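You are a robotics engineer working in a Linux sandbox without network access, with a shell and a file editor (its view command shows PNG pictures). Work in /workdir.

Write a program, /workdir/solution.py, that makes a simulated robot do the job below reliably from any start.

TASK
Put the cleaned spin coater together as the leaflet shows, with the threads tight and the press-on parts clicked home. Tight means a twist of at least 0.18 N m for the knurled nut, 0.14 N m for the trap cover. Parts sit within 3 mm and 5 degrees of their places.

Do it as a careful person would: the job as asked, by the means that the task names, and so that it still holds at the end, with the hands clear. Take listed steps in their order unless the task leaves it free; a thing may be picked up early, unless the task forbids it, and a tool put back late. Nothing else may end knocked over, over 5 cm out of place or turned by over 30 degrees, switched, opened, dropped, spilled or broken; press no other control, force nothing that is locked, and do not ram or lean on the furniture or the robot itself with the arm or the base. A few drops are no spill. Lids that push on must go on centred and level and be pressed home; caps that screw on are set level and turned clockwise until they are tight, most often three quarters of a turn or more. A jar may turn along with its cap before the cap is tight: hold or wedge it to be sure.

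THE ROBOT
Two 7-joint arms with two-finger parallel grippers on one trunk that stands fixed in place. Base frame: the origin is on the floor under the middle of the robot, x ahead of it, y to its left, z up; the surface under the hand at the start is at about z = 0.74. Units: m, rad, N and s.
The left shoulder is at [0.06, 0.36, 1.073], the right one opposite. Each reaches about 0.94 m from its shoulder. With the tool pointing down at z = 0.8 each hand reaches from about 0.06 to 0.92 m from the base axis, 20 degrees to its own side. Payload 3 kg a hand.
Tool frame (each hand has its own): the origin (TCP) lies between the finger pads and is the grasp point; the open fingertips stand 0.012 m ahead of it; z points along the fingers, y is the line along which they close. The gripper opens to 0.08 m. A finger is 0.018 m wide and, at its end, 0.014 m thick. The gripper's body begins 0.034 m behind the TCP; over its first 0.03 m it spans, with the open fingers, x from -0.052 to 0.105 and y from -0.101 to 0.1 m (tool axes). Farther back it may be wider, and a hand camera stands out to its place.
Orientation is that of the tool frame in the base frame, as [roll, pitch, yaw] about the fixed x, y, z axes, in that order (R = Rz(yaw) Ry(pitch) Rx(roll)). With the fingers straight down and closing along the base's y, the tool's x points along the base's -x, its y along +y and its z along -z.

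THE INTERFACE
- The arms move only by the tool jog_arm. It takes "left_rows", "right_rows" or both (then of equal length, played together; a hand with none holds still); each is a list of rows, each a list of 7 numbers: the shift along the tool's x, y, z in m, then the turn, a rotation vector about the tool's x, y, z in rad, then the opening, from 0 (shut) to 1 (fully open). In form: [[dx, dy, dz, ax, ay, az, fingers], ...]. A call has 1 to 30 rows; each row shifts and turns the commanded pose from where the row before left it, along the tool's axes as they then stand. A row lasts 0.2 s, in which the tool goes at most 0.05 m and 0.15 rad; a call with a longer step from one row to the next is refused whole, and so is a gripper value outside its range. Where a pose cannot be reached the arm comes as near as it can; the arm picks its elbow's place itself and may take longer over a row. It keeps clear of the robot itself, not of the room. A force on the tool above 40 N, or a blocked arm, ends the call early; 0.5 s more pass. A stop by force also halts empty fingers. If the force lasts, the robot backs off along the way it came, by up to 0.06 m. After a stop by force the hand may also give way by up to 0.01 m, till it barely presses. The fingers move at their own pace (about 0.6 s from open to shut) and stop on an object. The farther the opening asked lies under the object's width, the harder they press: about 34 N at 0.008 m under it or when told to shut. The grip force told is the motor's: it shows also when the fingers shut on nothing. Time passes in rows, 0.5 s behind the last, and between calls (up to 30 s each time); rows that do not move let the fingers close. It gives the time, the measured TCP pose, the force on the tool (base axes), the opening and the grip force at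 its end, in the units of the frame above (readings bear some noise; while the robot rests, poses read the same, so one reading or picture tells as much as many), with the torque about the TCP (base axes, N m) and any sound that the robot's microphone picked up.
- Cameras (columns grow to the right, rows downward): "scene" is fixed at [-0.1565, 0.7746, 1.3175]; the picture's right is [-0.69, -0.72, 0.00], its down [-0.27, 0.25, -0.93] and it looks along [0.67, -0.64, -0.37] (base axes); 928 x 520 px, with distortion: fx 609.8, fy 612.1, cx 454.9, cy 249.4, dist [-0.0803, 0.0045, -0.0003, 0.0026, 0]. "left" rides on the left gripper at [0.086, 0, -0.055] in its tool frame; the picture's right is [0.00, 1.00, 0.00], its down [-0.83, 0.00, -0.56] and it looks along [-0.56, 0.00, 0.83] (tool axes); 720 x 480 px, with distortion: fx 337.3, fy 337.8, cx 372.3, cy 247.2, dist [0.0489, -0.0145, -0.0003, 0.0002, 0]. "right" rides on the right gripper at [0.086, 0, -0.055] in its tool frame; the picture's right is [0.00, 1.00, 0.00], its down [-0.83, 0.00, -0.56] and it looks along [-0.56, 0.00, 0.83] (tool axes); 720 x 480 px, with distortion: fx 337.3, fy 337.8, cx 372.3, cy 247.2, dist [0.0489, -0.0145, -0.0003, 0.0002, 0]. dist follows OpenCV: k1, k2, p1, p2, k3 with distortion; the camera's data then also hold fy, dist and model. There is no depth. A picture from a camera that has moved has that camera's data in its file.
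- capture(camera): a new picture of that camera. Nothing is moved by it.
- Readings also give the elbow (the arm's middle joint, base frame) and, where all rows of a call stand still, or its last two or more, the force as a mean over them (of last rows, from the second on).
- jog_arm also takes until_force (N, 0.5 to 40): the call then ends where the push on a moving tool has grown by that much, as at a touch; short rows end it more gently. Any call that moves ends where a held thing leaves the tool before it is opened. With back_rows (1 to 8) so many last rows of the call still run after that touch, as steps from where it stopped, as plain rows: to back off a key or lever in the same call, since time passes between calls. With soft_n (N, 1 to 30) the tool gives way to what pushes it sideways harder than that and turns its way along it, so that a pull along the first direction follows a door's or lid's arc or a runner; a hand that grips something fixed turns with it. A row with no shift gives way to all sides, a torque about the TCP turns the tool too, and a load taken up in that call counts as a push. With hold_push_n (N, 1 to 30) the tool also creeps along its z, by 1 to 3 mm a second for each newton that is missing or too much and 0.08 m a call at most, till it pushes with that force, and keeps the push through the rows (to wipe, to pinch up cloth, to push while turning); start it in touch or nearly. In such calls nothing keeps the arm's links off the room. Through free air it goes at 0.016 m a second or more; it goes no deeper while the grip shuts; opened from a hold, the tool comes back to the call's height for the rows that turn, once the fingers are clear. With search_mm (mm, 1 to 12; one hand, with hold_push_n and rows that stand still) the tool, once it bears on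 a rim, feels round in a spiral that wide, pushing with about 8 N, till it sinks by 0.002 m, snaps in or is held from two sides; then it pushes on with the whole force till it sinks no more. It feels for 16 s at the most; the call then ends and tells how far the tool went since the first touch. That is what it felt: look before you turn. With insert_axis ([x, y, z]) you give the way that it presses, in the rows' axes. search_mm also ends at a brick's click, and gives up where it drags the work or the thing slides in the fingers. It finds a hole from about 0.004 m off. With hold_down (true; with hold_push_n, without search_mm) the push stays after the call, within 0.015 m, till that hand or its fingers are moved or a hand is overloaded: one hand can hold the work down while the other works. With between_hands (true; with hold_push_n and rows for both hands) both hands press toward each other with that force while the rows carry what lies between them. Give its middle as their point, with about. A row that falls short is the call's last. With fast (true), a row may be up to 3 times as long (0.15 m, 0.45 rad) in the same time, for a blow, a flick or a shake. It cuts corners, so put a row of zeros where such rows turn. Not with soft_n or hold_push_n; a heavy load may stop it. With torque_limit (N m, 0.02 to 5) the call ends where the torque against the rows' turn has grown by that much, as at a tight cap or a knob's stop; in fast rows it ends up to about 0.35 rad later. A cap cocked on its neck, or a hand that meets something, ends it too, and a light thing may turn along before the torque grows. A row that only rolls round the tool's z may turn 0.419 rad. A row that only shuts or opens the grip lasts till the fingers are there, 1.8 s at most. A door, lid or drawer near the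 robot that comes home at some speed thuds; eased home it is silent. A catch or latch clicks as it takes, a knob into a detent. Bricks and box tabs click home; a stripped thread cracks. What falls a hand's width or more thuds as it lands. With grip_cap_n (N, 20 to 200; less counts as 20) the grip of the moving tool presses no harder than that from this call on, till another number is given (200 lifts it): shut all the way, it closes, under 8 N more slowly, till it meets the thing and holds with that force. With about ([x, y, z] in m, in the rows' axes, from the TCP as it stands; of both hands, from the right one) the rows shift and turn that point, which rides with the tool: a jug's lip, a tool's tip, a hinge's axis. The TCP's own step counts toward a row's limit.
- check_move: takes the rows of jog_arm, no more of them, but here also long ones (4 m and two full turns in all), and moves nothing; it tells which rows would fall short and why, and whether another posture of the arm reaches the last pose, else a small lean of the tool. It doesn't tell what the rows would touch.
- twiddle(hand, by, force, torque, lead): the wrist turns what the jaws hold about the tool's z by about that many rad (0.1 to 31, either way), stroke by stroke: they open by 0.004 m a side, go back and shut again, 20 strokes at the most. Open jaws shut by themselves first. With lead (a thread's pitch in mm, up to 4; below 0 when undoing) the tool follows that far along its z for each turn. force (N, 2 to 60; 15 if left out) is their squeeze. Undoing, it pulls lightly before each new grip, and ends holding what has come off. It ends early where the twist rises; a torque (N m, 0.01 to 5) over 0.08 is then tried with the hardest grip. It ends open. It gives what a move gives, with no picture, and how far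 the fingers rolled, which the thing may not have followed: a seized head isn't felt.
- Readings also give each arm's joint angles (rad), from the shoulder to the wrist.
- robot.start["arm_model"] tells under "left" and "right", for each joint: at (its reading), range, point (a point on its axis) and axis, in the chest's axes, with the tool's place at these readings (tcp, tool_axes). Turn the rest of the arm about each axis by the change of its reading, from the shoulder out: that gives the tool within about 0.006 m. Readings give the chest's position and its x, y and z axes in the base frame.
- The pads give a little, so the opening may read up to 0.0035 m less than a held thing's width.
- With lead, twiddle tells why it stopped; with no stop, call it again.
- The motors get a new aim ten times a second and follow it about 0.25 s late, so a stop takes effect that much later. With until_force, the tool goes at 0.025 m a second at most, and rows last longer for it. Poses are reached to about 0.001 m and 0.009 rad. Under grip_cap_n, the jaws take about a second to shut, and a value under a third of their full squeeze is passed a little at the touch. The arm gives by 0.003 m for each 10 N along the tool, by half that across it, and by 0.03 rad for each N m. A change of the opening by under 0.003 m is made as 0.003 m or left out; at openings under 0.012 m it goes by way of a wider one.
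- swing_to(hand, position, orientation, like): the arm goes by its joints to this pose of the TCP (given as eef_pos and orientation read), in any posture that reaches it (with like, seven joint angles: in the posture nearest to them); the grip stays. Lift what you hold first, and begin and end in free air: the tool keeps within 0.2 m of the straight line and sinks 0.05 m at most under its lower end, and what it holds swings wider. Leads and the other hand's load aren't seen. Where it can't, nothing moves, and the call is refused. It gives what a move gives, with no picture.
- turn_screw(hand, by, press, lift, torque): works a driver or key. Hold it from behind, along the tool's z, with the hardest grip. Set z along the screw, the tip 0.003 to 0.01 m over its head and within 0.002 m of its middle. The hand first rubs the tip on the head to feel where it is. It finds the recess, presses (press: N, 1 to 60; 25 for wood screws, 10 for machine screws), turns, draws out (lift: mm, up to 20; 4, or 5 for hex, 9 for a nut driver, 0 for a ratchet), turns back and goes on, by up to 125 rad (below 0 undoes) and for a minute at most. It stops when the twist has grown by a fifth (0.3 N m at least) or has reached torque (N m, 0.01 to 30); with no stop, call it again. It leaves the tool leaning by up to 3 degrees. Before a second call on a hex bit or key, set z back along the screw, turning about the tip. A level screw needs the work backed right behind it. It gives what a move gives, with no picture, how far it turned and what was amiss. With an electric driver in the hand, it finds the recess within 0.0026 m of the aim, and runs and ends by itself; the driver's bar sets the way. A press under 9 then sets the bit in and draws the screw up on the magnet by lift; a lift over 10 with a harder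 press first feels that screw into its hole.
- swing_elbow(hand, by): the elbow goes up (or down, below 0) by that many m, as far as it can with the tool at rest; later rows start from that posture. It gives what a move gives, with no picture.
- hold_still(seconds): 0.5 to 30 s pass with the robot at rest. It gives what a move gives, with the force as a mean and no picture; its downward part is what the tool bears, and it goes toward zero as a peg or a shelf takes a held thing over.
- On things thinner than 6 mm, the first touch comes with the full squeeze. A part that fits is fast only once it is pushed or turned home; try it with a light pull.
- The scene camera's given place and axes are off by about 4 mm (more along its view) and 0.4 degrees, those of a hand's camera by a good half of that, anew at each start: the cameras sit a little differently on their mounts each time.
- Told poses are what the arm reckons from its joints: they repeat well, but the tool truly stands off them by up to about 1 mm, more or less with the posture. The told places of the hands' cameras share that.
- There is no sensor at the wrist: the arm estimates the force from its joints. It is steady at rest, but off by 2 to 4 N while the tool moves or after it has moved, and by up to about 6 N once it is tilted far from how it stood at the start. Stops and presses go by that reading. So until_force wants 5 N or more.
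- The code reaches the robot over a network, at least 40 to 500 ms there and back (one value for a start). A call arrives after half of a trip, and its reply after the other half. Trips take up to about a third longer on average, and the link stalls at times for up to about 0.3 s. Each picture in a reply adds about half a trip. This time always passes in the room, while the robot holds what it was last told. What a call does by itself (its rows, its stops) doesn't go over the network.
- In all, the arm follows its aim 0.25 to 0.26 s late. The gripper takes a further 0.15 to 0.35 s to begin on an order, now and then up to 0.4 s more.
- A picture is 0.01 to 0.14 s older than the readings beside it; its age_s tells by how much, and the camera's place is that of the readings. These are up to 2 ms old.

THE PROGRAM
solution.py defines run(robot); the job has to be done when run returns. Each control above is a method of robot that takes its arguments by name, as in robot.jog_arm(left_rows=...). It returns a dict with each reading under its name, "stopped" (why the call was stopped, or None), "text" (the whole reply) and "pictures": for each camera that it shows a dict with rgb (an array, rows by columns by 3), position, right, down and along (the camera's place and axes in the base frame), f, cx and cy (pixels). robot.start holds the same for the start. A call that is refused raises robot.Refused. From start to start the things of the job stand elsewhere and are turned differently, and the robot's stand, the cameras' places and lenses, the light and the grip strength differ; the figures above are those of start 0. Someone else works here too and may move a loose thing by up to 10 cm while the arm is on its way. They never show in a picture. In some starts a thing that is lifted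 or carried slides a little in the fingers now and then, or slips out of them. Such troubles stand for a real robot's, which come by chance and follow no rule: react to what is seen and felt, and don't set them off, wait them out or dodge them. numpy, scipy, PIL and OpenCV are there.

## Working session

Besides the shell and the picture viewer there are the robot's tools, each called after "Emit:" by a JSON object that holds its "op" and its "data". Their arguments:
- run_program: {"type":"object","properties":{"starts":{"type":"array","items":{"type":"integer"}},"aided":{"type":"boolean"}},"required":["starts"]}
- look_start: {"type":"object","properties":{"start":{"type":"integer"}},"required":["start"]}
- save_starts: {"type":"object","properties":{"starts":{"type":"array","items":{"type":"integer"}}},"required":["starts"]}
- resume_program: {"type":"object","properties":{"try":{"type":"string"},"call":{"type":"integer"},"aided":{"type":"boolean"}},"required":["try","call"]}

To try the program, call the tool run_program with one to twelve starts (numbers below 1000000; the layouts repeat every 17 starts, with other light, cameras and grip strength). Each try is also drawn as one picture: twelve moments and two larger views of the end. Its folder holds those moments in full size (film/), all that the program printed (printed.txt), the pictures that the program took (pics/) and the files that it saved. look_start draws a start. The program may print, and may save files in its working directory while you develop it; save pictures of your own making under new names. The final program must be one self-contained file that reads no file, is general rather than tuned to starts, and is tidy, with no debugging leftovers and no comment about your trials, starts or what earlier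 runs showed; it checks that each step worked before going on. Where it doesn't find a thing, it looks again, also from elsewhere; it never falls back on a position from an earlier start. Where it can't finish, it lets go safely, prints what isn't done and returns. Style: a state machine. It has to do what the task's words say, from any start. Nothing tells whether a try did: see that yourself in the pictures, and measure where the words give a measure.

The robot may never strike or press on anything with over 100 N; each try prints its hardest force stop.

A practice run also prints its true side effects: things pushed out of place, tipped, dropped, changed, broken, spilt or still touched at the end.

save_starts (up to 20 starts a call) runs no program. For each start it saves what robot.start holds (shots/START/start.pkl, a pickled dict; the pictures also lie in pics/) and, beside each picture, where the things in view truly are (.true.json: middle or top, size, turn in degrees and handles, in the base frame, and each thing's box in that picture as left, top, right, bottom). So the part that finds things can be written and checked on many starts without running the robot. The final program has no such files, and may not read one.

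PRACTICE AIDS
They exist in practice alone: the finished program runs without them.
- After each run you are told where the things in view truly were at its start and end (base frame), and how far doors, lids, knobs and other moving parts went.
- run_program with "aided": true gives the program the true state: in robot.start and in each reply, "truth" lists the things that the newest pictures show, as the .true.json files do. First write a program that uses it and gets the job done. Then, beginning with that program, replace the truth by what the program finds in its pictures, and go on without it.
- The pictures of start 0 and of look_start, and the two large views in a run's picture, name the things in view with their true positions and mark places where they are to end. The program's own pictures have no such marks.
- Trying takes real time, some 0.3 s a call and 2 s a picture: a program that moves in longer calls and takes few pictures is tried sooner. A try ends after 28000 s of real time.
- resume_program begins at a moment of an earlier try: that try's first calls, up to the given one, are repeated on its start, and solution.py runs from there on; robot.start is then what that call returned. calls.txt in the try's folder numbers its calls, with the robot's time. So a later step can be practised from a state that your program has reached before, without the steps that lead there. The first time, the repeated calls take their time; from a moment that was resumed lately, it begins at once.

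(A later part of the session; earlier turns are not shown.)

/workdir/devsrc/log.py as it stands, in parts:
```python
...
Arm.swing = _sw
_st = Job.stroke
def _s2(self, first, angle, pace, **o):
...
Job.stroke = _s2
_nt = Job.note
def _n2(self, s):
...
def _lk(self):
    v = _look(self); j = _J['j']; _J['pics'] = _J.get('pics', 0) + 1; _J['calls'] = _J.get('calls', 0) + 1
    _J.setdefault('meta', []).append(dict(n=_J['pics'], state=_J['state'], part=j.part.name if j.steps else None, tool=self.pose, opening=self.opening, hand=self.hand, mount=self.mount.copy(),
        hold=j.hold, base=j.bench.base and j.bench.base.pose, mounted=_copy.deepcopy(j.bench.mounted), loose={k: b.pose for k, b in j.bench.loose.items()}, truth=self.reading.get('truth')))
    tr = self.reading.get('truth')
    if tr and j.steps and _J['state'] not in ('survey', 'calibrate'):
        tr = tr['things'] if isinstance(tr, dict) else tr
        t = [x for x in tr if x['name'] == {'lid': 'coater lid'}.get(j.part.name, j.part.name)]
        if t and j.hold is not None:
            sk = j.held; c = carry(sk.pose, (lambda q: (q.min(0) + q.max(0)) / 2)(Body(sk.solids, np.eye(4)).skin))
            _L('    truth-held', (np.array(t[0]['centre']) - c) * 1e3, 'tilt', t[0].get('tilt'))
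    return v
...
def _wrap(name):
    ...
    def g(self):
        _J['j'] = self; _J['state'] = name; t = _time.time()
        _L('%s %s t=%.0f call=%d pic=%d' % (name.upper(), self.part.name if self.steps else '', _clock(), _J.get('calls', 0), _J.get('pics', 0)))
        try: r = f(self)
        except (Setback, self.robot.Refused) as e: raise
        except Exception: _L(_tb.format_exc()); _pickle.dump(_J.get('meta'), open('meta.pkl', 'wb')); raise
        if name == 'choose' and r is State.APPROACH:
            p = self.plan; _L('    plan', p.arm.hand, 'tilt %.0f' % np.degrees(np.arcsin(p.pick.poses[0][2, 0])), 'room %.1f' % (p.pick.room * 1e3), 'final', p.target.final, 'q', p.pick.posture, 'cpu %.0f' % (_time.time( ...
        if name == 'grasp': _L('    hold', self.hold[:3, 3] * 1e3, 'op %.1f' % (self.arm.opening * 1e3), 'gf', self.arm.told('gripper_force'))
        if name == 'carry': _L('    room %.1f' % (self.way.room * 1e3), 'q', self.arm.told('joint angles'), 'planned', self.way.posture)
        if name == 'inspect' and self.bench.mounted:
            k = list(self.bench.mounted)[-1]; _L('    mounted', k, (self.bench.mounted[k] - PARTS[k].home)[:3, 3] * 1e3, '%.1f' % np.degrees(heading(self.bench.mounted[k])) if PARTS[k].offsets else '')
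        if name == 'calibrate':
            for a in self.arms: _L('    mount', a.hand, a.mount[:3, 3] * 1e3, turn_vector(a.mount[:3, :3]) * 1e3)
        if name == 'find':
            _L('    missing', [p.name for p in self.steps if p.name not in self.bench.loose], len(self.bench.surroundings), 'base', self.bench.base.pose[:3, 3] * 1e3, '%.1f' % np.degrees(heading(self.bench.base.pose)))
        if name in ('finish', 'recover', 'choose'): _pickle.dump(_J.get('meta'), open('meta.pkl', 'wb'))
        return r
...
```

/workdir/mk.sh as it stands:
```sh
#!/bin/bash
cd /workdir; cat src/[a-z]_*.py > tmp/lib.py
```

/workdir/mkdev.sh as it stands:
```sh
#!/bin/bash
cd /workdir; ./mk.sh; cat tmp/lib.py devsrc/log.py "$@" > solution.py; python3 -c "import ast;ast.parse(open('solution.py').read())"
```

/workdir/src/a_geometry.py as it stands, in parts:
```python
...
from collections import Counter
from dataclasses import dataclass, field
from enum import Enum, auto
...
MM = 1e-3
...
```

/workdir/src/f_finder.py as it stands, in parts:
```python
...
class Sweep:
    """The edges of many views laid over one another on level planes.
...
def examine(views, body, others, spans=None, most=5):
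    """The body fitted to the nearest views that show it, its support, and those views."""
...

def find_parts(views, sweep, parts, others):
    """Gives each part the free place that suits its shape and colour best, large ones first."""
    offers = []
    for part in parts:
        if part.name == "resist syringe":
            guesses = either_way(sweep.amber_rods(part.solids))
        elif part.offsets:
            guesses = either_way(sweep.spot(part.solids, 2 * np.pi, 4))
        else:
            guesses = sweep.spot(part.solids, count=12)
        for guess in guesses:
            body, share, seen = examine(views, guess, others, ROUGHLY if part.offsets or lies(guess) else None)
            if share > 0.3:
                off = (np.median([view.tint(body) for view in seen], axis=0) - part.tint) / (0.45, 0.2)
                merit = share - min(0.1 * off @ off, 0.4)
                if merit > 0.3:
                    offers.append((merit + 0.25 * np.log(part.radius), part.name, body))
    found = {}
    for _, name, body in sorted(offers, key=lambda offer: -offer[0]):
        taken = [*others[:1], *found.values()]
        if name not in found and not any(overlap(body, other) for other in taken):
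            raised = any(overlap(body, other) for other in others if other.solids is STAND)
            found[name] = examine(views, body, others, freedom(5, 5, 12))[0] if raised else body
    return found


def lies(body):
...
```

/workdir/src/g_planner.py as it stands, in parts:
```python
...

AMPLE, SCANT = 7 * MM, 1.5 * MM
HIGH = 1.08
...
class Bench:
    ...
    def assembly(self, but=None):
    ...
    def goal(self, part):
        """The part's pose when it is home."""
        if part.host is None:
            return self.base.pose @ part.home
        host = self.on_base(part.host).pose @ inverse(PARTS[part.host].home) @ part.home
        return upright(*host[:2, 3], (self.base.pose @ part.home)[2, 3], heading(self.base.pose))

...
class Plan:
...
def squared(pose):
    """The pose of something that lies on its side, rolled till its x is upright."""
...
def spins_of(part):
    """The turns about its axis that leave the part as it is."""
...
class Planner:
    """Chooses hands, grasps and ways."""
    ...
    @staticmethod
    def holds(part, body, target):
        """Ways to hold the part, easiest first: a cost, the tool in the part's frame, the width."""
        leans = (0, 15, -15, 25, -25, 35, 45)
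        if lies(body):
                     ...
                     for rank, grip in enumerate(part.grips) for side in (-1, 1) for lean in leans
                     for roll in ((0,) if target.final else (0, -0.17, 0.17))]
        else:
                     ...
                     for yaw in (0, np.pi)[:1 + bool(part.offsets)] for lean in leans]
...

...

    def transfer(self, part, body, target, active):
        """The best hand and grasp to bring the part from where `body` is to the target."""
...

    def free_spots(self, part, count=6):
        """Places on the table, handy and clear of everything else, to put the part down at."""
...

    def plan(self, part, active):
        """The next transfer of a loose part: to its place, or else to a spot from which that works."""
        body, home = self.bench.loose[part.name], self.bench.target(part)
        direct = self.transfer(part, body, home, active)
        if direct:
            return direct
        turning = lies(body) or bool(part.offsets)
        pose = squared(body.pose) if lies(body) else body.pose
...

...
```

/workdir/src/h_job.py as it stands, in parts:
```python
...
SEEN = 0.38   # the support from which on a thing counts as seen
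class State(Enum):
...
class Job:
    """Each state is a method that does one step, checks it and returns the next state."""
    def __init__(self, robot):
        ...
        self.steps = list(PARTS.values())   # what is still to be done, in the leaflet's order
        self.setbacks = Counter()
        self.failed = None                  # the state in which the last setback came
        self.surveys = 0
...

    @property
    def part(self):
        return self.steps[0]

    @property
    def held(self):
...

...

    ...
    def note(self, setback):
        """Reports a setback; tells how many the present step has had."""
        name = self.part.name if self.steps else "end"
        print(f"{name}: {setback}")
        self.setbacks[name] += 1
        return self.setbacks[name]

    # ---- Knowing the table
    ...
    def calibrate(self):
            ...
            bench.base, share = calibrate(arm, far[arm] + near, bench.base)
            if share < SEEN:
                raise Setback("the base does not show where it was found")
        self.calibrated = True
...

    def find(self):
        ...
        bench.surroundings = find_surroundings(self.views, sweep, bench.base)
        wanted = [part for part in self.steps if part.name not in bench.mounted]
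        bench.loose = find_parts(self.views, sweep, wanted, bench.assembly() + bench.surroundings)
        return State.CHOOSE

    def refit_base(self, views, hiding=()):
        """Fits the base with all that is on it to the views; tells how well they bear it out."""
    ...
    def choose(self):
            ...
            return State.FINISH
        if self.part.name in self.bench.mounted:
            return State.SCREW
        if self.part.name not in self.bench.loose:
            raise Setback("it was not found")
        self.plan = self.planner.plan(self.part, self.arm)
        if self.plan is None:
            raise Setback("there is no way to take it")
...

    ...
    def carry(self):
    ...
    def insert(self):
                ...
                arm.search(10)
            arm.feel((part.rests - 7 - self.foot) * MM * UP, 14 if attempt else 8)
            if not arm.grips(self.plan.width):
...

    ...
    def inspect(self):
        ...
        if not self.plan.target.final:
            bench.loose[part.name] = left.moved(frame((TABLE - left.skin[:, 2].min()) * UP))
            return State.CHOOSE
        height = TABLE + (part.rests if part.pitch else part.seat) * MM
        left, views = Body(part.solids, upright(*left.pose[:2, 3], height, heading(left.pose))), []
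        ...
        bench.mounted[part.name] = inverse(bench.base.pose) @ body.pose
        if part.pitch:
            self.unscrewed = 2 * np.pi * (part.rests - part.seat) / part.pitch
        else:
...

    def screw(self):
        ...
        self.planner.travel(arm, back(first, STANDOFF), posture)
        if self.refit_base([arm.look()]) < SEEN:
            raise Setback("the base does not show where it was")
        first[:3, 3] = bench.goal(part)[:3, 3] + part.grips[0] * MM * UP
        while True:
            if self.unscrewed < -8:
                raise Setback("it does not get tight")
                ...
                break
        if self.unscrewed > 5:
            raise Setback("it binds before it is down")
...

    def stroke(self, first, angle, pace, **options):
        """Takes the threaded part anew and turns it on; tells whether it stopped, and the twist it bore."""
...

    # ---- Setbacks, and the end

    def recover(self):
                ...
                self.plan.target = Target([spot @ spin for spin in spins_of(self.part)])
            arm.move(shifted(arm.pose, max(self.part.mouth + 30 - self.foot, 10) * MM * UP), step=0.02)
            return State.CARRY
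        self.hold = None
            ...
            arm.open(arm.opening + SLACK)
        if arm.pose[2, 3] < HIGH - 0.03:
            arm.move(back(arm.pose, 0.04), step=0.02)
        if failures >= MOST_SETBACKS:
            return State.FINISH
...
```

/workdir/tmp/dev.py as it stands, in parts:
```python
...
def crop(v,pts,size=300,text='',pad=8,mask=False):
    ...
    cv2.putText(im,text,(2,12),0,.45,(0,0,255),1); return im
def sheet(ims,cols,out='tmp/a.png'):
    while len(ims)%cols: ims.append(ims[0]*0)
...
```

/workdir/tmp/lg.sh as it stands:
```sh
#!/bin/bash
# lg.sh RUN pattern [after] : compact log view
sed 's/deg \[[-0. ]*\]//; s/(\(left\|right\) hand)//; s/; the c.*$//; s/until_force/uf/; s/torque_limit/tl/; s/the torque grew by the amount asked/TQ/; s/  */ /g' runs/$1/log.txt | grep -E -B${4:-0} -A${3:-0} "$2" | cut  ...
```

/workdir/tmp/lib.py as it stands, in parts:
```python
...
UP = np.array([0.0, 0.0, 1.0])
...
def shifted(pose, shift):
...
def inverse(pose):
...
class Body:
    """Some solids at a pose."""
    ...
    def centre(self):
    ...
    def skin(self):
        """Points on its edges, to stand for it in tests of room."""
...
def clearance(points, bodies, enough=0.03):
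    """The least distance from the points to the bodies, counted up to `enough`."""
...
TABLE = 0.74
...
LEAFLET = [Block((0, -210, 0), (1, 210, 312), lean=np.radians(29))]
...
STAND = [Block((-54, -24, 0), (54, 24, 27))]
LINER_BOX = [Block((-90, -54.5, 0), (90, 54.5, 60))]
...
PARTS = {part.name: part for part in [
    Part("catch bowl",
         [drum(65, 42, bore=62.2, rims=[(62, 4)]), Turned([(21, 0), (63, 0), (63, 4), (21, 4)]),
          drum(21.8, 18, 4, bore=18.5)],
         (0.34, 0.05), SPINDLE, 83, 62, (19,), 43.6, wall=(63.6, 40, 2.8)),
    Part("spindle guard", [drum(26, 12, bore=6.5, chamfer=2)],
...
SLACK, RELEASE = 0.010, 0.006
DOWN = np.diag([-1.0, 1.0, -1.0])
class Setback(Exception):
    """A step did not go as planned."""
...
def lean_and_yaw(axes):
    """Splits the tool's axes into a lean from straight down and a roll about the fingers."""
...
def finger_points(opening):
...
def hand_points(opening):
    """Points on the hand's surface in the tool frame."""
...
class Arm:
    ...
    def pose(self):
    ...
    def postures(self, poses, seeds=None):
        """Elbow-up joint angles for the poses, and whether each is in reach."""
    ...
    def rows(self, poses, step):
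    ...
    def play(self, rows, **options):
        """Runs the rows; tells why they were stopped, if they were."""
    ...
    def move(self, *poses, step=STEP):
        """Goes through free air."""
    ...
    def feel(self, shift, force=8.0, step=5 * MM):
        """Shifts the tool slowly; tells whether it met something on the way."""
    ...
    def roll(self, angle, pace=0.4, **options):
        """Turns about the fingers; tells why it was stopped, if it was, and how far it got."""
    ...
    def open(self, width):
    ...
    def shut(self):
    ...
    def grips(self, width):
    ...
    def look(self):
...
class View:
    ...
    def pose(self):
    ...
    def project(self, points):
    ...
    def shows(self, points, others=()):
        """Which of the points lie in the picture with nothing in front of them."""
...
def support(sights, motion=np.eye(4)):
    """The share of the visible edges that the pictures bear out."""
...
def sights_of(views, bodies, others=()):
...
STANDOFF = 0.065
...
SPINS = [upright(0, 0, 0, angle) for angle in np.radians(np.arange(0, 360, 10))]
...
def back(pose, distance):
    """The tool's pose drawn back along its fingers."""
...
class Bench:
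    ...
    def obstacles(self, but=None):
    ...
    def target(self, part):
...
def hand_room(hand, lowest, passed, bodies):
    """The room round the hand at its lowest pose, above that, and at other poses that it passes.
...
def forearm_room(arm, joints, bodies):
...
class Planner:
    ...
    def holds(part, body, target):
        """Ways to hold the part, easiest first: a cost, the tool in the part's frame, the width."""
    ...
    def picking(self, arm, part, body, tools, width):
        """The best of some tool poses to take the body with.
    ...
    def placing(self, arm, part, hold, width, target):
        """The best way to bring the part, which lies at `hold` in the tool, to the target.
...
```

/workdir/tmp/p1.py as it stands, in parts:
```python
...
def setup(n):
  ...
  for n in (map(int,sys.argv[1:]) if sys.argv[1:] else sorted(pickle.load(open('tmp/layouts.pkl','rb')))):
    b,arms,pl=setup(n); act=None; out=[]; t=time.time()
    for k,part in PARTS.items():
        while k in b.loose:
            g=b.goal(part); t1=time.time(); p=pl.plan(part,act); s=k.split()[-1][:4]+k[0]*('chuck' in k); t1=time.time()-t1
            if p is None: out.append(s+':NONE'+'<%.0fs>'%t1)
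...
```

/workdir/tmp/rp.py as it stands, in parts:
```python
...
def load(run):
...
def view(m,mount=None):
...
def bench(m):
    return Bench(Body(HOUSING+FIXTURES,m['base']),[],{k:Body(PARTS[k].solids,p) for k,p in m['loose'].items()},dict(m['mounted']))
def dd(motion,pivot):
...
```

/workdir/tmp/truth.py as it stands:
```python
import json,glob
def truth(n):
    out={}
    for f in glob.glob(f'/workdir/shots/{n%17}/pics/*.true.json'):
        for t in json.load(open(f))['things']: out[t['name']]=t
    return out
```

```bash
cd /workdir && ls -l --time-style=full-iso runs/017_start3[49]/log.txt runs/017_start39/solution.py runs/017_start39/film.png runs/017_start41/film.png| cut -c30-; W=110 tmp/lg.sh 017_start39 'stroke 1.80' 12 3 | head -17; W=110 tmp/lg.sh 017_start34 'stroke 1.80' 5 2 | head -8; grep -h "gf" runs/017_start*/log.txt | awk '{print $NF}' | sed -n '1p;14p;28p;45p' | tr '\n' ' '; W=200 tmp/lg.sh 017_start41 'force on|40 N|overload' 2 4 | head -14;  W=130 tmp/lg.sh 017_start36 'NOTE small' 0 8
```

```text
000 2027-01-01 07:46:30.433792002 +0000 runs/017_start34/log.txt
122 1970-01-01 00:00:00.000000000 +0000 runs/017_start39/film.png
644 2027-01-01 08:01:40.877830403 +0000 runs/017_start39/log.txt
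072 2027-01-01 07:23:16.468618035 +0000 runs/017_start39/solution.py
373 1970-01-01 00:00:00.000000000 +0000 runs/017_start41/film.png
 play {'tl': 0.4} 6 F [2.5 1. 1.4] Mz 0.01 op 36.5 5.5
 play {'tl': 0.4} 4 F [ 2.1 0.8 -0.3] Mz -0.07 op 35.4 3.3
 play {'tl': 0.4} 30 F [ 0.3 -0.4 2. ] Mz 0.06 op 35.5 2.0
 stroke 1.80 False twist 0.17 left 0.20
 play {'tl': 0.4} 10 F [-0.1 -0.2 0.6] Mz -0.22 op 35.5 row 5 : TQ
 stroke 0.60 True twist -0.08 left -0.02
 stroke 0.10 False twist 0.09 left -0.11
 play {'tl': 0.4} 9 F [-0.8 0.4 1.6] Mz -0.28 op 35.4 row 4 : TQ
 stroke 0.50 True twist -0.15 left -0.30
 stroke 0.10 False twist 0.04 left -0.39
 play {'tl': 0.4} 9 F [-0.3 0.2 2. ] Mz -0.18 op 35.4 row 4 : TQ
 stroke 0.50 True twist -0.16 left -0.54
 stroke 0.10 False twist 0.17 left -0.64
 play {'tl': 0.4} 9 F [ 0.4 -1.6 0.6] Mz -0.35 op 35.5 row 5 : TQ
 stroke 0.50 True twist -0.19 left -0.83
 stroke 0.10 False twist 0.10 left -0.93
 play {'tl': 0.4} 4 F [-5.6 -4.2 2.8] Mz 0.06 op 35.8 3.2
 play {'tl': 0.4} 30 F [-1.1 -5.6 0.9] Mz 0.25 op 36.0 2.0
 stroke 1.80 False twist 0.20 left 0.20
 play {'tl': 0.4} 10 F [-0.2 -2.1 2. ] Mz 0.08 op 36.3 row 4 : TQ
 stroke 0.60 True twist -0.02 left 0.04
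 stroke 0.10 False twist 0.73 left -0.04
CHOOSE small chuck t=565 call=408 pic=85
 plan right tilt 15 room 7.0 final True q [-0.3 1.1 -0. 0.9 -0. 1.4 -0.1] cpu 1
40.2 39.2 28.6 31.2  fit has_slid d [-0. -0.3 -0.2] sup 0.49 n 167
 fit refit_base d [-0.1 -0.3 0.2] sup 0.57 n 811
 room 7.0 q [ 0.5 0.2 0. 2.3 -0. 0.6 -0.4] planned [ 0.6 0.2 0. 2.3 -0. 0.6 -0.4]
INSERT spindle guard t=221 call=132 pic=37
 play {'uf': 8} 5 foot 75.6 off [-0.2 0.5] F [ 0.2 -0.1 0.2] Mz 0.14 op 50.5 row 5 : the force on the tool passed its limit at 40 N (the readings 
RELEASE spindle guard t=226 call=136 pic=37
INSPECT spindle guard t=229 call=138 pic=37
CHOOSE small chuck t=612 call=406 pic=85
 plan right tilt 15 room 7.0 final True q [ 0.1 0.2 -0. 2.5 -0. 0.7 -0. ] cpu 2
APPROACH small chuck t=612 call=406 pic=85
 swing dt 4.8 dq 3.1 off 0.17 [ 1.2 0.8 -0.9 1.4 0.7 1.2 -3.1] [ 0.3 -0. -0.2 2.4 -0. 1. -0. ] [ 0.1 -0. -0. 2.4 -0. 1. -0. ] 
 fit refit d [-0.8 0.3 0. ] sup 0.80 n 161
GRASP small chuck t=621 call=410 pic=86
 play {'uf': 8.0} 7 F [ 0.4 -2.3 -0.6] Mz 0.10 op 25.5 
 fit refit d [ 0. 0. -0.] sup 0.40 n 322
 !!NOTE small chuck grasp the fingers did not close on it
```

```bash
cd /workdir && cat tmp/dev.py | head -40; cat > tmp/v.py <<'EOF'
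# v.py RUN n1,n2,.. cols width : contact sheet of raw pics by number
from rp import *
run=sys.argv[1]; meta=load(run); ims=[]
for n in sys.argv[2].split(','):
    im=cv2.imread(meta[int(n)-1]['file']); w=int(sys.argv[4]); im=cv2.resize(im,(w,w*2//3),interpolation=cv2.INTER_AREA); cv2.putText(im,n+' '+meta[int(n)-1]['state'],(5,15),0,.5,(0,255,255)); ims.append(im)
c=int(sys.argv[3]); ims+=[ims[0]*0]*(-len(ims)%c)
cv2.imwrite('tmp/a.png',np.vstack([np.hstack(ims[i:i+c]) for i in range(0,len(ims),c)]))
EOF
python3 tmp/v.py 017_start36 86,87,113,132 2 480; grep -c TQ runs/017_start*/log.txt; for s in 34 36 39 41; do W=200 tmp/lg.sh 017_start$s 'stroke 1.80' 0 40 | grep -c TQ; done
```

```text
from lib import *
import lib,json,glob,os,time,pickle
from truth import truth
np.set_printoptions(suppress=True,precision=2,linewidth=170)
T=.74
_ax=np.array([[0,1,0],[-.827,0,-.562],[-.562,0,.827]]).T
NOM=frame((.086,0,-.055),Rotation.from_matrix(_ax).as_matrix())
class FA:
    def __init__(s,x=np.zeros(6)): s.mount=frame(x[:3],turn(x[3:])); s.opening=.08
A9={"left":FA(np.array([-.16,-.3,-3.35,.8,1.2,-4.6])/1000),"right":FA(np.array([-0.76,2.07,-2.22,-3.33,2.04,-0.17])/1000)}
def V(f,arms=A9,op=.08):
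    if ':' in f: r,n=f.split(':'); f=[g for g in glob.glob(f'runs/{r}*/pics/{n}_*.png') if 'scene' not in g][0]
    p=json.load(open(f[:-4]+'.json')); p['rgb']=cv2.imread(f)[:,:,::-1]
    a=arms['left' if 'left' in f else 'right']; a.opening=op
    a.pose=frame(p['position'],Rotation.from_matrix(np.transpose([p['right'],p['down'],p['along']])).as_matrix())@inverse(NOM)
    v=View(p,a); v.name=os.path.basename(f); return v
def crop(v,pts,size=300,text='',pad=8,mask=False):
    m=(pts.min(0)+pts.max(0))/2; hw=(pts.max(0)-pts.min(0)).max()/2+pad; S=size/2/hw
    M=np.array([[-S,0,size/2+S*m[0]],[0,-S,size/2+S*m[1]]])
    im=cv2.warpAffine(v.image*((.5+.5*v.usable[...,None]) if mask else 1),M,(size,size),flags=cv2.INTER_CUBIC); im=((im/np.percentile(im,99)).clip(0,1)**.6*255).astype('u1')[:,:,::-1].copy()
    for u in pts: 
        x,y=np.round(M@np.r_[u,1]).astype(int); im[max(y-1,0):max(y+1,0),max(x-1,0):max(x+1,0)]=(255,0,0) if im[min(max(y,0),size-1),min(max(x,0),size-1)].sum()>200 else (255,255,0)
    cv2.putText(im,text,(2,12),0,.45,(0,0,255),1); return im
def sheet(ims,cols,out='tmp/a.png'):
    while len(ims)%cols: ims.append(ims[0]*0)
    cv2.imwrite(out,np.vstack([np.hstack(ims[i:i+cols]) for i in range(0,len(ims),cols)]))
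def lying(x,y,yaw): return upright(x,y,T+.011,yaw)@frame(rotation=turn((0,-np.pi/2,0)))@frame((0,0,-.037))
def rimfit(vb,r,h,at=(0,0),reach=1.5,free='rh'):
    """vb: list of (view, body, others). refit one rim (mm)."""
    p=np.array([r,h,*at],float); idx=['rhxy'.index(c) for c in free]
    for it in range(4):
        A=[];b=[];w=[];n=0
        for v,body,oth in vb:
            S=Sight.__new__(Sight); S.view=v
            P0,Tn=circle(r*MM,np.array([*at,h])*MM); sh=v.shows(carry(body.pose,P0),[body,*oth])
            if sh.sum()<4: continue
            rad=np.cross(Tn,UP)[sh]; S.tangents=Tn[sh]; mk=lambda q:(rad*q[0]+np.array([q[2],q[3],q[1]]))*MM
            S.points=mk(p); d=np.linalg.norm(carry(body.pose,S.points[0])-v.eye); f,nn,ww=S.matches(body.pose,max(1.2,round(reach*(1 if it<2 else .6)*MM*337/d*4)/4))
            m=((S.trace(body.pose)[0]-f)*nn).sum(1); J=[]
            for i in idx:
runs/017_start34/log.txt:0
runs/017_start36/log.txt:0
runs/017_start39/log.txt:0
runs/017_start41/log.txt:0
0
0
0
0Traceback (most recent call last):
  File "/workdir/tmp/v.py", line 3, in <module>
    run=sys.argv[1]; meta=load(run); ims=[]
        ^^^
NameError: name 'sys' is not defined. Did you forget to import 'sys'?
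```

```bash
cd /workdir && sed -i '2a import sys' tmp/v.py && python3 tmp/v.py 017_start36 86,87,113,132 2 480; for s in 34 36 39 41; do grep -n "torque grew\|stroke" runs/017_start$s/log.txt | head -3 | cut -c1-60 | tr '\n' '|'; echo; done
```

```text
266:    stroke 1.80 False twist 0.20 left 0.20|267:    play {'torque_limit': 0.4} 10  F [-0.2 -2.1  2. ] Mz|268:    stroke 0.60 True twist -0.02 left 0.04|
275:    stroke 1.80 False twist 0.20 left 0.19|277:    stroke 0.59 False twist 0.24 left -0.38|278:    stroke 0.10 False twist 0.75 left -0.45|
294:    stroke 1.80 False twist 0.17 left 0.20|295:    play {'torque_limit': 0.4} 10  F [-0.1 -0.2  0.6] Mz|296:    stroke 0.60 True twist -0.08 left -0.02|
259:    stroke 1.80 False twist 0.17 left 0.20|260:    play {'torque_limit': 0.4} 10  F [-0.5 -0.3  0.3] Mz|261:    stroke 0.60 True twist -0.18 left 0.06|
```

View /workdir/tmp/a.png

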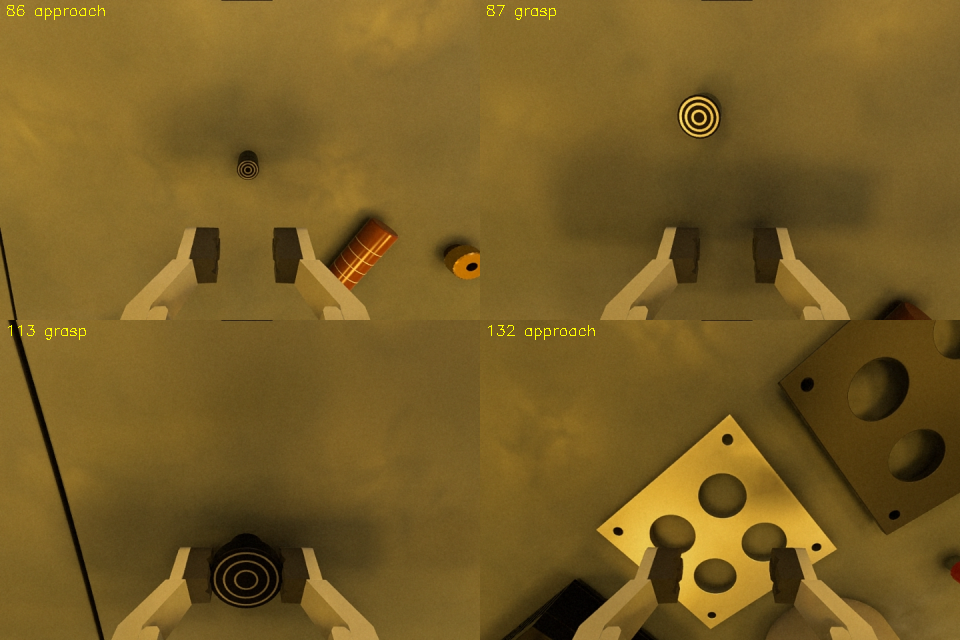

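```bash
cd /workdir && cat > tmp/w.py <<'EOF'
# w.py RUN a b x y z [k] : crops around a world point in the k nearest views
from rp import *
import sys
run=sys.argv[1]; meta=load(run); a,b=int(sys.argv[2]),int(sys.argv[3]); P=np.array(list(map(float,sys.argv[4:7]))); k=int(sys.argv[7]) if len(sys.argv)>7 else 4; R=float(sys.argv[8]) if len(sys.argv)>8 else .035
vs=[view(m) for m in meta[a-1:b]]; vs=sorted((v for v in vs if v.shows(P[None])[0]),key=lambda v:np.linalg.norm(v.eye-P))[:k]
sheet([crop(v,v.project(P+R*np.array([[1,0,0],[-1,0,0],[0,1,0],[0,-1,0]])),220,v.name) for v in vs],k)
EOF
python3 tmp/w.py 017_start36 114 131 .732 -.439 .751 4; python3 - <<'EOF'
import pickle
for run,name,ns in (('017_start36','medium chuck',range(110,133)),('017_start39','catch bowl',range(26,52))):
    m=pickle.load(open(f'/workdir/runs/{run}/meta.pkl','rb')); last=None
    for x in m:
        if x['n'] in ns and x['truth']:
            tr=x['truth']; tr=tr['things'] if isinstance(tr,dict) else tr
            for t in tr:
                if t['name']==name and (t['centre'],t['tilt'])!=last: last=(t['centre'],t['tilt']); print(x['n'],x['state'],t['centre'],t['tilt'],t['foot_top_z'])
EOF
W=130 tmp/lg.sh 017_start39 'NOTE catch' 0 7; grep -i "thud" runs/017_start*/log.txt | head -3
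```

```text
110 inspect [0.682, -0.412, 0.751] 0 [0.74, 0.762]
114 survey [0.732, -0.439, 0.751] 180 [0.74, 0.762]
26 calibrate [0.46, 0.333, 0.761] 0 [0.74, 0.782]
31 grasp [0.46, 0.334, 0.761] 0 [0.74, 0.782]
32 survey [0.457, 0.332, 0.761] 0 [0.74, 0.782]
APPROACH catch bowl t=132 call=99 pic=28
 fit refit d [-0.1 0.1 0. ] sup 0.77 n 516
GRASP catch bowl t=167 call=102 pic=29
 play {'uf': 8.0} 7 F [-0.5 0.5 0.7] Mz 0.13 op 54.1 
 fit refit d [-0.1 0.2 0.3] sup 0.74 n 884
 fit refit d [0.4 0.8 0. ] sup 0.71 n 308
 play {} 5 foot 60.1 off [-135.5 235.1] F [ 0. 0. -0.6] Mz 0.05 op 33.0 row 5 : the held thing left the tool
 !!NOTE catch bowl grasp stopped in row 5 : the held thing left the tool
```

View /workdir/tmp/a.png

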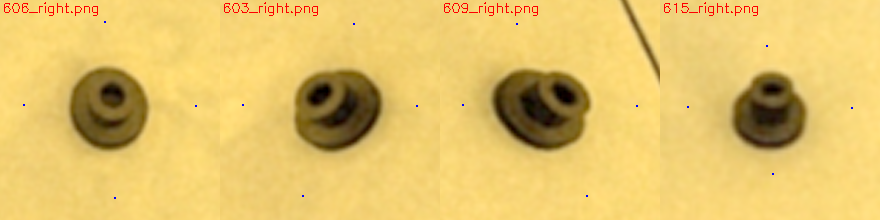

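```bash
cd /workdir
cat > tmp/q1.py <<'EOF'
from rp import *
from p1 import setup
m=load('017_start34')[-1]; b0,arms,pl=setup(0); b=bench(m); b.surroundings=b0.surroundings; pl.bench=b
part=PARTS['medium chuck']; body=b.loose[part.name]; print(body.pose[:3,3], b0.loose[part.name].pose[:3,3], b.base.pose[:3,3], b0.base.pose[:3,3])
tg=b.target(part)
for cost,tool,width in pl.holds(part,body,tg):
    tools=[body.pose@s@tool for s in SPINS]; hold=inverse(tools[0])@body.pose; o=[]
    for arm in arms:
        p=pl.picking(arm,part,body,tools,width); w=pl.placing(arm,part,hold,width,tg)
        o.append((arm.hand[0],int(arm.postures(tools)[1].sum()),p and round(p.room*1e3,1),w and round(w.room*1e3,1)))
    print(round(np.degrees(np.arcsin(tools[0][2,0]))),tool[2,3].round(3),o)
print({k:v.pose[:2,3] for k,v in b.loose.items()})
EOF
cd tmp && sed -i 's/^from p1/import os; os.chdir("\/workdir")\nfrom p1/' q1.py && cd .. && python3 tmp/q1.py
```

```text
[ 0.81 -0.06  0.74] [ 0.8  -0.06  0.74] [0.66 0.01 0.74] [0.66 0.01 0.74]
0 0.022 [('r', 0, None, np.float64(3.0)), ('l', 0, None, np.float64(3.0))]
0 0.026 [('r', 0, None, np.float64(4.8)), ('l', 0, None, np.float64(4.8))]
15 0.024 [('r', 12, None, 7.0), ('l', 0, None, None)]
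-15 0.024 [('r', 17, None, 7.0), ('l', 0, None, None)]
25 0.025 [('r', 14, None, None), ('l', 5, None, None)]
-25 0.025 [('r', 17, None, None), ('l', 7, None, None)]
15 0.028 [('r', 12, None, 7.0), ('l', 0, None, None)]
-15 0.028 [('r', 17, None, 7.0), ('l', 0, None, None)]
35 0.025 [('r', 16, None, None), ('l', 6, None, None)]
25 0.029 [('r', 14, None, 7.0), ('l', 5, None, np.float64(1.9))]
-25 0.029 [('r', 17, None, 7.0), ('l', 7, None, None)]
45 0.025 [('r', 15, None, None), ('l', 9, None, None)]
35 0.029 [('r', 16, None, np.float64(6.2)), ('l', 6, None, None)]
45 0.029 [('r', 15, None, None), ('l', 9, None, None)]
{'dispense arm': array([0.82, 0.13]), 'post sleeve': array([ 0.51, -0.44]), 'medium chuck': array([ 0.81, -0.06]), 'syringe head': array([ 0.6 , -0.23]), 'syringe filter': array([ 0.8 , -0.19]), 'knurled nut': array([ 0.65, -0.5 ]), 'resist syringe': array([ 0.45, -0.18])}
```

```bash
cd /workdir && cat >> tmp/q1.py <<'EOF'
arm=arms[0]; print()
names=['base',*b.mounted,*['s%d'%i for i in range(len(b.surroundings))],*[k for k in b.loose if k!=part.name]]; bodies=b.obstacles(part.name)
for cost,tool,width in pl.holds(part,body,tg)[:9]:
    tools=[body.pose@s@tool for s in SPINS]; hand=hand_points(width+SLACK); o=[]
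    J,ok=arm.postures(tools); ok2=arm.postures([shifted(t,.06*UP) for t in tools],J)[1]&arm.postures([back(t,STANDOFF) for t in tools],J)[1]
    for t,r,r2,j in zip(tools,ok,ok2,J):
        rooms=[hand_room(hand,t,[back(t,.02),back(t,.04),shifted(t,.06*UP),back(t,STANDOFF)],[x]) for x in bodies]
        if min(rooms)>0: o.append('%d%s%s:%.0f%s/f%.0f'%(np.degrees(lean_and_yaw(t[:3,:3])[1]),'R'*int(r),'r'*int(r2),min(rooms)*1e3,names[np.argmin(rooms)][:3]*int(min(rooms)<.0069),forearm_room(arm,j,bodies)*1e3))
    print('>',round(np.degrees(np.arcsin(tools[0][2,0]))),' '.join(o))
print([x.centre for x in b.surroundings], arm.linkage.low, arm.linkage.high, arm.linkage.pivots[0])
EOF
python3 tmp/q1.py | grep -A9 "^>" | cut -c1-330 | head -12
```

```text
> 0 0r:3tra/f3
> 0 0r:3tra/f4 170r:1s0/f4 180r:1s0/f4
> 15 0:3tra/f-18 -30:6bas/f-8 -19:7/f-12 -10:7/f-16
> -15 170:0s0/f-16 -160:0s0/f-20
> 25 10:0s0/f-32 29:0s0/f-32
> -25 -170:0s0/f-32
> 15 0:3tra/f-16 -40:1bas/f-6 -30:7/f-7 -19:7/f-11 -10:7/f-14
> -15 -160:0s0/f-18 -149:0s0/f-17
> 35 10:0s0/f-46
[array([ 0.94, -0.19,  0.88]), array([ 0.81, -0.31,  0.75]), array([1.  , 0.48, 0.77])] [-2.66 -1.58 -2.66  0.2  -2.66 -0.46 -3.4 ] [2.66 1.58 2.66 2.94 2.66 3.   1.83] [ 0.06 -0.36  1.07]
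```

```bash
cd /workdir && python3 - <<'EOF'
def sub(path, old, new):
    s=open(path).read(); assert s.count(old)==1,(path,old,s.count(old)); open(path,'w').write(s.replace(old,new))
J='src/h_job.py'; P='src/g_planner.py'
# screwing
s=open(J).read()
a=s.index('        while True:\n            if self.unscrewed < -8'); b=s.index('        if self.unscrewed > 5:')
s=s[:a]+'''        stops = 0
        while stops < (2 if self.unscrewed < 1 else 4):
            if self.unscrewed < -8:
                raise Setback("it does not get tight")
            stops = stops + 1 if self.stroke(first, longest) else stops * (self.unscrewed < 0)
'''+s[b:]
a=s.index('    def stroke(self'); b=s.index('    # ---- Setbacks, and')
s=s[:a]+'''    def stroke(self, first, longest):
        """Takes the threaded part anew and turns it on, slowly near the end; tells whether it stopped.

        The twist asked for is well over the one needed, for its reading is rough. It is
        lowered where the count of turns shows that the fingers slip.
        """
        arm, part = self.arm, self.part
        tool = shifted(first, max(self.unscrewed, 0) / (2 * np.pi) * part.pitch * MM * UP)
        if arm.pose[2, 3] > tool[2, 3] + 0.01:
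            arm.move(back(tool, 0.03), step=0.02)
            arm.feel((tool - arm.pose)[:3, 3])
        arm.move(tool)
        arm.shut()
        if not arm.grips(part.width * MM):
            raise Setback("the fingers did not close on it")
        angle, pace = (self.unscrewed - 2, 0.4) if self.unscrewed > 3 else (max(self.unscrewed, 0) + 0.7, 0.06)
        limit = float(np.interp(self.unscrewed, (-5, -2), (part.tight + 0.08, 0.4)))
        stopped, turned = arm.roll(min(angle, longest, 30 * pace), pace, torque_limit=limit)
        self.unscrewed -= turned
        arm.open(part.width * MM + SLACK)
        arm.roll(-max(turned, 0.01))
        return bool(stopped)

'''+s[b:]
open(J,'w').write(s)
sub(J,'''        if part.pitch:
            self.unscrewed = 2''','''        if part.pitch:
            self.unscrewed = 2''')
sub(J,'''        if self.refit_base([arm.look()]) < SEEN:
            raise Setback("the base does not show where it was")
        first''','''        if self.refit_base([arm.look()]) < SEEN:
            raise Setback("the base does not show where it was")
        self.unscrewed = max(self.unscrewed, 0)
        first''')
sub(J,'''* MM * UP, 14 if attempt else 8)''','''* MM * UP, 14 if attempt else 8, step=2.5 * MM)''')
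# grasp check on the newest view
sub(J,'''        if share < SEEN:
            raise Setback("it does not lie between the fingers")''','''        if min(share, support(sights_of(self.views[-1:], [body], others))) < SEEN - 0.1:
            raise Setback("it does not lie between the fingers")''')
# current part
sub(J,'''    @property
    def part(self):
        return self.steps[0]

''','')
sub(J,'''        self.setbacks = Counter()
''','''        self.part = self.steps[0]           # the part in hand, or about to be
        self.awkward = []                   # parts that will be hard to get at by their turn
        self.setbacks = Counter()
''')
sub(J,'''        name = self.part.name if self.steps else "end"
        print(f"{name}: {setback}")
        self.setbacks[name] += 1
        return self.setbacks[name]
''','''        print(f"{self.part.name}: {setback}")
        self.setbacks[self.part.name] += 1
        return self.setbacks[self.part.name]
''')
sub(J,'''        if self.part.name in self.bench.mounted:
            return State.SCREW
''','''        for part in self.awkward:
            if part is not self.steps[0] and self.planner.pick_room(part) > COMFORTABLE:
                self.plan = self.planner.relay(part, self.arm)
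                if self.plan:
                    self.part = part
                    self.awkward.remove(part)
                    return State.APPROACH
        self.part = self.steps[0]
        self.awkward = [part for part in self.awkward if part is not self.part]
        if self.part.name in self.bench.mounted:
            return State.SCREW
''')
sub(J,'''        self.plan = self.planner.plan(self.part, self.arm)
''','''        self.plan = self.planner.direct(self.part, self.arm) or self.planner.relay(self.part, self.arm)
''')
sub(J,'''        wanted = [part for part in self.steps if part.name not in bench.mounted]
        bench.loose = find_parts(self.views, sweep, wanted, bench.assembly() + bench.surroundings)
''','''        last, bench.loose = bench.loose, {}
        for name, body in last.items():
            body, share, _ = examine(self.views, body, bench.obstacles())
            if share > 0.35 and name != self.part.name:
                bench.loose[name] = body
        for name in last.keys() - bench.loose.keys():
            near = Sweep(self.views, last[name].centre[:2] - 0.16, last[name].centre[:2] + 0.15)
            bench.loose |= find_parts(self.views, near, [PARTS[name]], bench)
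        wanted = [part for part in self.steps if part.name not in bench.mounted | bench.loose]
        if not last or self.setbacks[self.part.name] > 2:
            bench.loose |= find_parts(self.views, sweep, wanted, bench)
        self.awkward = self.planner.awkward(self.steps)
''')
sub('src/f_finder.py','''def find_parts(views, sweep, parts, others):
    """Gives each part the free place that suits its shape and colour best, large ones first."""
    offers = []
''','''def find_parts(views, sweep, parts, bench):
    """Gives each part the free place that suits its shape and colour best, large ones first."""
    offers, others = [], bench.obstacles()
''')
sub('src/f_finder.py','taken = [*others[:1], *found.values()]','taken = [bench.base, *bench.loose.values(), *found.values()]')
sub(J,'''        if arm.pose[2, 3] < HIGH - 0.03:
            arm.move(back(arm.pose, 0.04), step=0.02)
''','''        if clearance(carry(arm.pose, finger_points(arm.opening)), self.bench.obstacles()) < 0.02:
            arm.play(arm.rows([back(arm.pose, 0.04)], 0.02))
''')
sub(J,'''            arm.move(shifted(arm.pose, max(self.part.mouth + 30 - self.foot, 10) * MM * UP), step=0.02)
''','''            if self.failed is State.INSERT:
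                arm.play(arm.rows([shifted(arm.pose, max(self.part.mouth + 30 - self.foot, 10) * MM * UP)], 0.02))
''')
s=open(P).read()
a=s.index('    def transfer(self'); b=s.index('    def free_spots')
s=s[:a]+'''    def grasps(self, part, body, strict):
        """For each way to hold the body: its cost, the tool poses that take it so, the hold, the width."""
        spins = spins_of(part)
        if lies(body):
            body, spins = Body(body.solids, squared(body.pose)), SPINS[::len(SPINS) // 2]
        for cost, tool, width in self.holds(part, body, strict):
            tools = [pose for spin in spins if (pose := body.pose @ spin @ tool)[2, 2] < -0.6]
            sunk = TABLE + 1.5 * MM - carry(tools[0], finger_points(width + SLACK))[:, 2].min()
            tools = [back(pose, max(sunk, 0) / -pose[2, 2]) for pose in tools]
            yield cost, tools, inverse(tools[0]) @ body.pose, width

    def transfer(self, part, body, target, active):
        """The best hand and grasp to bring the part from where `body` is to the target."""
        best = None
        for cost, tools, hold, width in self.grasps(part, body, target.final):
            if best and best.merit >= AMPLE - cost - 1.5 * MM:
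                break
            for arm in self.arms:
                pick = self.picking(arm, part, body, tools, width)
                place = pick and self.placing(arm, part, hold, width, target)
                if place:
                    merit = pick.merit + place.merit - AMPLE - cost - 0.5 * MM * (arm is not active)
                    if not best or merit > best.merit:
                        best = Plan(merit, arm, pick, width, target)
        return best

    def pick_room(self, part):
        """The most room that a hand has in taking the part, counted up to a comfortable one."""
        body, most = self.bench.loose[part.name], 0.0
        for (_, tools, _, width), arm in itertools.product(self.grasps(part, body, False), self.arms):
            pick = most <= COMFORTABLE and self.picking(arm, part, body, tools, width)
            most = max(most, pick.room if pick else 0.0)
        return most

    def awkward(self, steps):
        """The parts that will be hard to take once those before them are mounted."""
        later = replace(self.bench, loose=dict(self.bench.loose), mounted=dict(self.bench.mounted))
        parts = []
        for part in steps:
            if part.name in later.loose and Planner(later, self.arms).pick_room(part) <= COMFORTABLE:
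                parts.append(part)
            later.loose.pop(part.name, None)
            later.mounted.setdefault(part.name, part.home)
        return parts

'''+s[b:]
s=s.replace('''    def plan(self, part, active):
        """The next transfer of a loose part: to its place, or else to a spot from which that works."""
        body, home = self.bench.loose[part.name], self.bench.target(part)
        direct = self.transfer(part, body, home, active)
        if direct:
            return direct
''','''    def direct(self, part, active):
        return self.transfer(part, self.bench.loose[part.name], self.bench.target(part), active)

    def relay(self, part, active):
        """A transfer of the part to a spot on the table from which it can be brought to its place."""
        body, home = self.bench.loose[part.name], self.bench.target(part)
''')
s=s.replace('def holds(part, body, target):','def holds(part, body, strict):').replace('if target.final else (0, -0.17','if strict else (0, -0.17')
s=s.replace('AMPLE, SCANT = 7 * MM, 1.5 * MM','AMPLE, COMFORTABLE, SCANT = 7 * MM, 4.5 * MM, 1.5 * MM')
s=s.replace('''        if part.host is None:
            return''','''        if part.host not in self.mounted:
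            return''')
open(P,'w').write(s)
sub('src/a_geometry.py','import dataclass, field','import dataclass, field, replace')
s=open('devsrc/log.py').read()
a=s.index('_st = Job.stroke'); b=s.index('_nt = Job.note'); s=s[:a]+s[b:]
s=s.replace("len(self.bench.surroundings), 'base'","'awkward', [p.name for p in self.awkward], len(self.bench.surroundings), 'base'")
s=s.replace("truth=self.reading.get('truth'))","truth=self.reading.get('truth'), surr=[({id(LEAFLET): 'L', id(STAND): 'S', id(LINER_BOX): 'B'}[id(b.solids)], b.pose) for b in j.bench.surroundings])")
s=s.replace("'final', p.target.final,","self.part.name, 'final', p.target.final,")
open('devsrc/log.py','w').write(s)
s=open('tmp/rp.py').read()
s=s.replace("m['base']),[],","m['base']),[Body({'L':LEAFLET,'S':STAND,'B':LINER_BOX}[k],p) for k,p in m.get('surr',[])],"); open('tmp/rp.py','w').write(s)
s=open('tmp/p1.py').read()
s=s.replace("p=pl.plan(part,act)","p=pl.direct(part,act) or pl.relay(part,act)").replace("act=None; out=[]; t=time.time()","act=None; t=time.time(); aw=pl.awkward(list(PARTS.values())); out=['AWK%s'%[(p.name,round(pl.pick_room(p)*1e3,1)) for p in aw],'%.0fs'%(time.time()-t)]")
open('tmp/p1.py','w').write(s)
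EOF
./mkdev.sh; (python3 tmp/p1.py 0 1 4 6 > tmp/o1.txt & python3 tmp/p1.py 8 10 12 13 15 > tmp/o2.txt; wait); cat tmp/o1.txt tmp/o2.txt | sed 's/np.float64//g' | cut -c1-420
```

```text
0 22s AWK[('medium chuck', (6.1))] 5s bowl:L(7,7) ring:Lw cove:R[2.2, 1.0] chucs:R-15(7,7) chucm:R(2,5) arm:L-15 arm->[0.42 0.  ] nut:R[4.7, 4.7] filt:R(7,6) syri:R+15u105 head:R(7,7)
1 17s AWK[] 2s bowl:L(7,7) ring:Lw knob:L(6,7) cove:L[1.4, 2.0] chucs:R-15(7,7) chucm:L-15 nut:L[4.7, 4.7] filt:L(7,6) syri:Lu90 head:L(7,7)
4 19s AWK[] 3s bowl:L(7,7) ring:Lw cove:R[2.2, 0.9] chucs:R-15(7,7) chucm:R-15 arm:L+15 nut:R-15[4.7, 4.7] filt:R(7,6) syri:Ru90 head:R(7,7)
6 17s AWK[] 2s bowl:L(7,7) adap:L+15 ring:L+15w knob:R-25 jar:L+15 cove:L+35(7,6)[0, 2.1] chucs:R-15(7,7) chucm:R+25(7,2) nut:L[4.7, 4.7] filt:L(7,6) syri:Ru90 head:R(7,7)
8 15s AWK[] 2s bowl:L(7,7) ring:L+15w cove:R[2.2, 1.0] chucs:R(7,4) chucm:L+15 nut:L[4.7, 4.7] filt:L(7,6) syri:Ru90 head:L(7,7)
10 18s AWK[] 2s bowl:L(7,7) ring:Lw cove:R[2.2, 0.9] chucs:R-15(7,7) chucm:R+15 nut:L[4.7, 4.7] filt:L(7,6) syri:Lu0 syri->[ 0.38 -0.14] syri:Lu90 head:R(7,7)
12 34s AWK[('resist syringe', (3.7))] 12s bowl:L(7,7) chucl:L+15 ring:Lw cove:R[2.2, 1.3] chucs:R-15(7,7) chucm:L+15 nut:L[4.7, 4.7] filt:L(7,6) syri:R+15(2,7)u15<8s> syri->[0.68 0.2 ] syri:Lu90 head:L(7,7)
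13 14s AWK[] 2s bowl:R(7,7) adap:R+15 ring:Lw elem:R+15 cove:R+15[0, 0.7] chucs:R(7,4) chucm:L+15 nut:R[4.7, 4.7] filt:R(7,6) syri:Ru90 head:R(7,7)
15 20s AWK[] 2s bowl:L(7,7) ring:Lw cove:R[1.2, 2.2] chucs:R-15(7,7) chucm:R+15 nut:L[4.7, 4.7] filt:L-15(7,6) syri:Lu0 syri->[ 0.5  -0.14] syri:Lu90 head:L(7,7)
```

```bash
cd /workdir && python3 - <<'EOF'
def sub(path, old, new):
    s=open(path).read(); assert s.count(old)==1,(path,old,s.count(old)); open(path,'w').write(s.replace(old,new))
J='src/h_job.py'
sub(J,'''        for part in self.awkward:
            if part is not self.steps[0] and self.planner.pick_room(part) > COMFORTABLE:
                self.plan = self.planner.relay(part, self.arm)
                if self.plan:
                    self.part = part
                    self.awkward.remove(part)
                    return State.APPROACH
        self.part = self.steps[0]
        self.awkward = [part for part in self.awkward if part is not self.part]
''','''        for self.part in self.steps[1:]:
            if self.part in self.awkward and self.planner.pick_room(self.part) > COMFORTABLE:
                self.plan = self.planner.relay(self.part, self.arm)
                if self.plan:
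                    return State.APPROACH
        self.part = self.steps[0]
''')
sub(J,'''left.skin[:, 2].min()) * UP))
''','''left.skin[:, 2].min()) * UP))
            self.awkward.discard(part)
''')
sub(J,'self.awkward = []                   #','self.awkward = set()                #')
sub('src/g_planner.py','''        parts = []
''','''        parts = set()
''')
sub('src/g_planner.py','parts.append(part)','parts.add(part)')
EOF
./mkdev.sh
```

```text
(no output)
```

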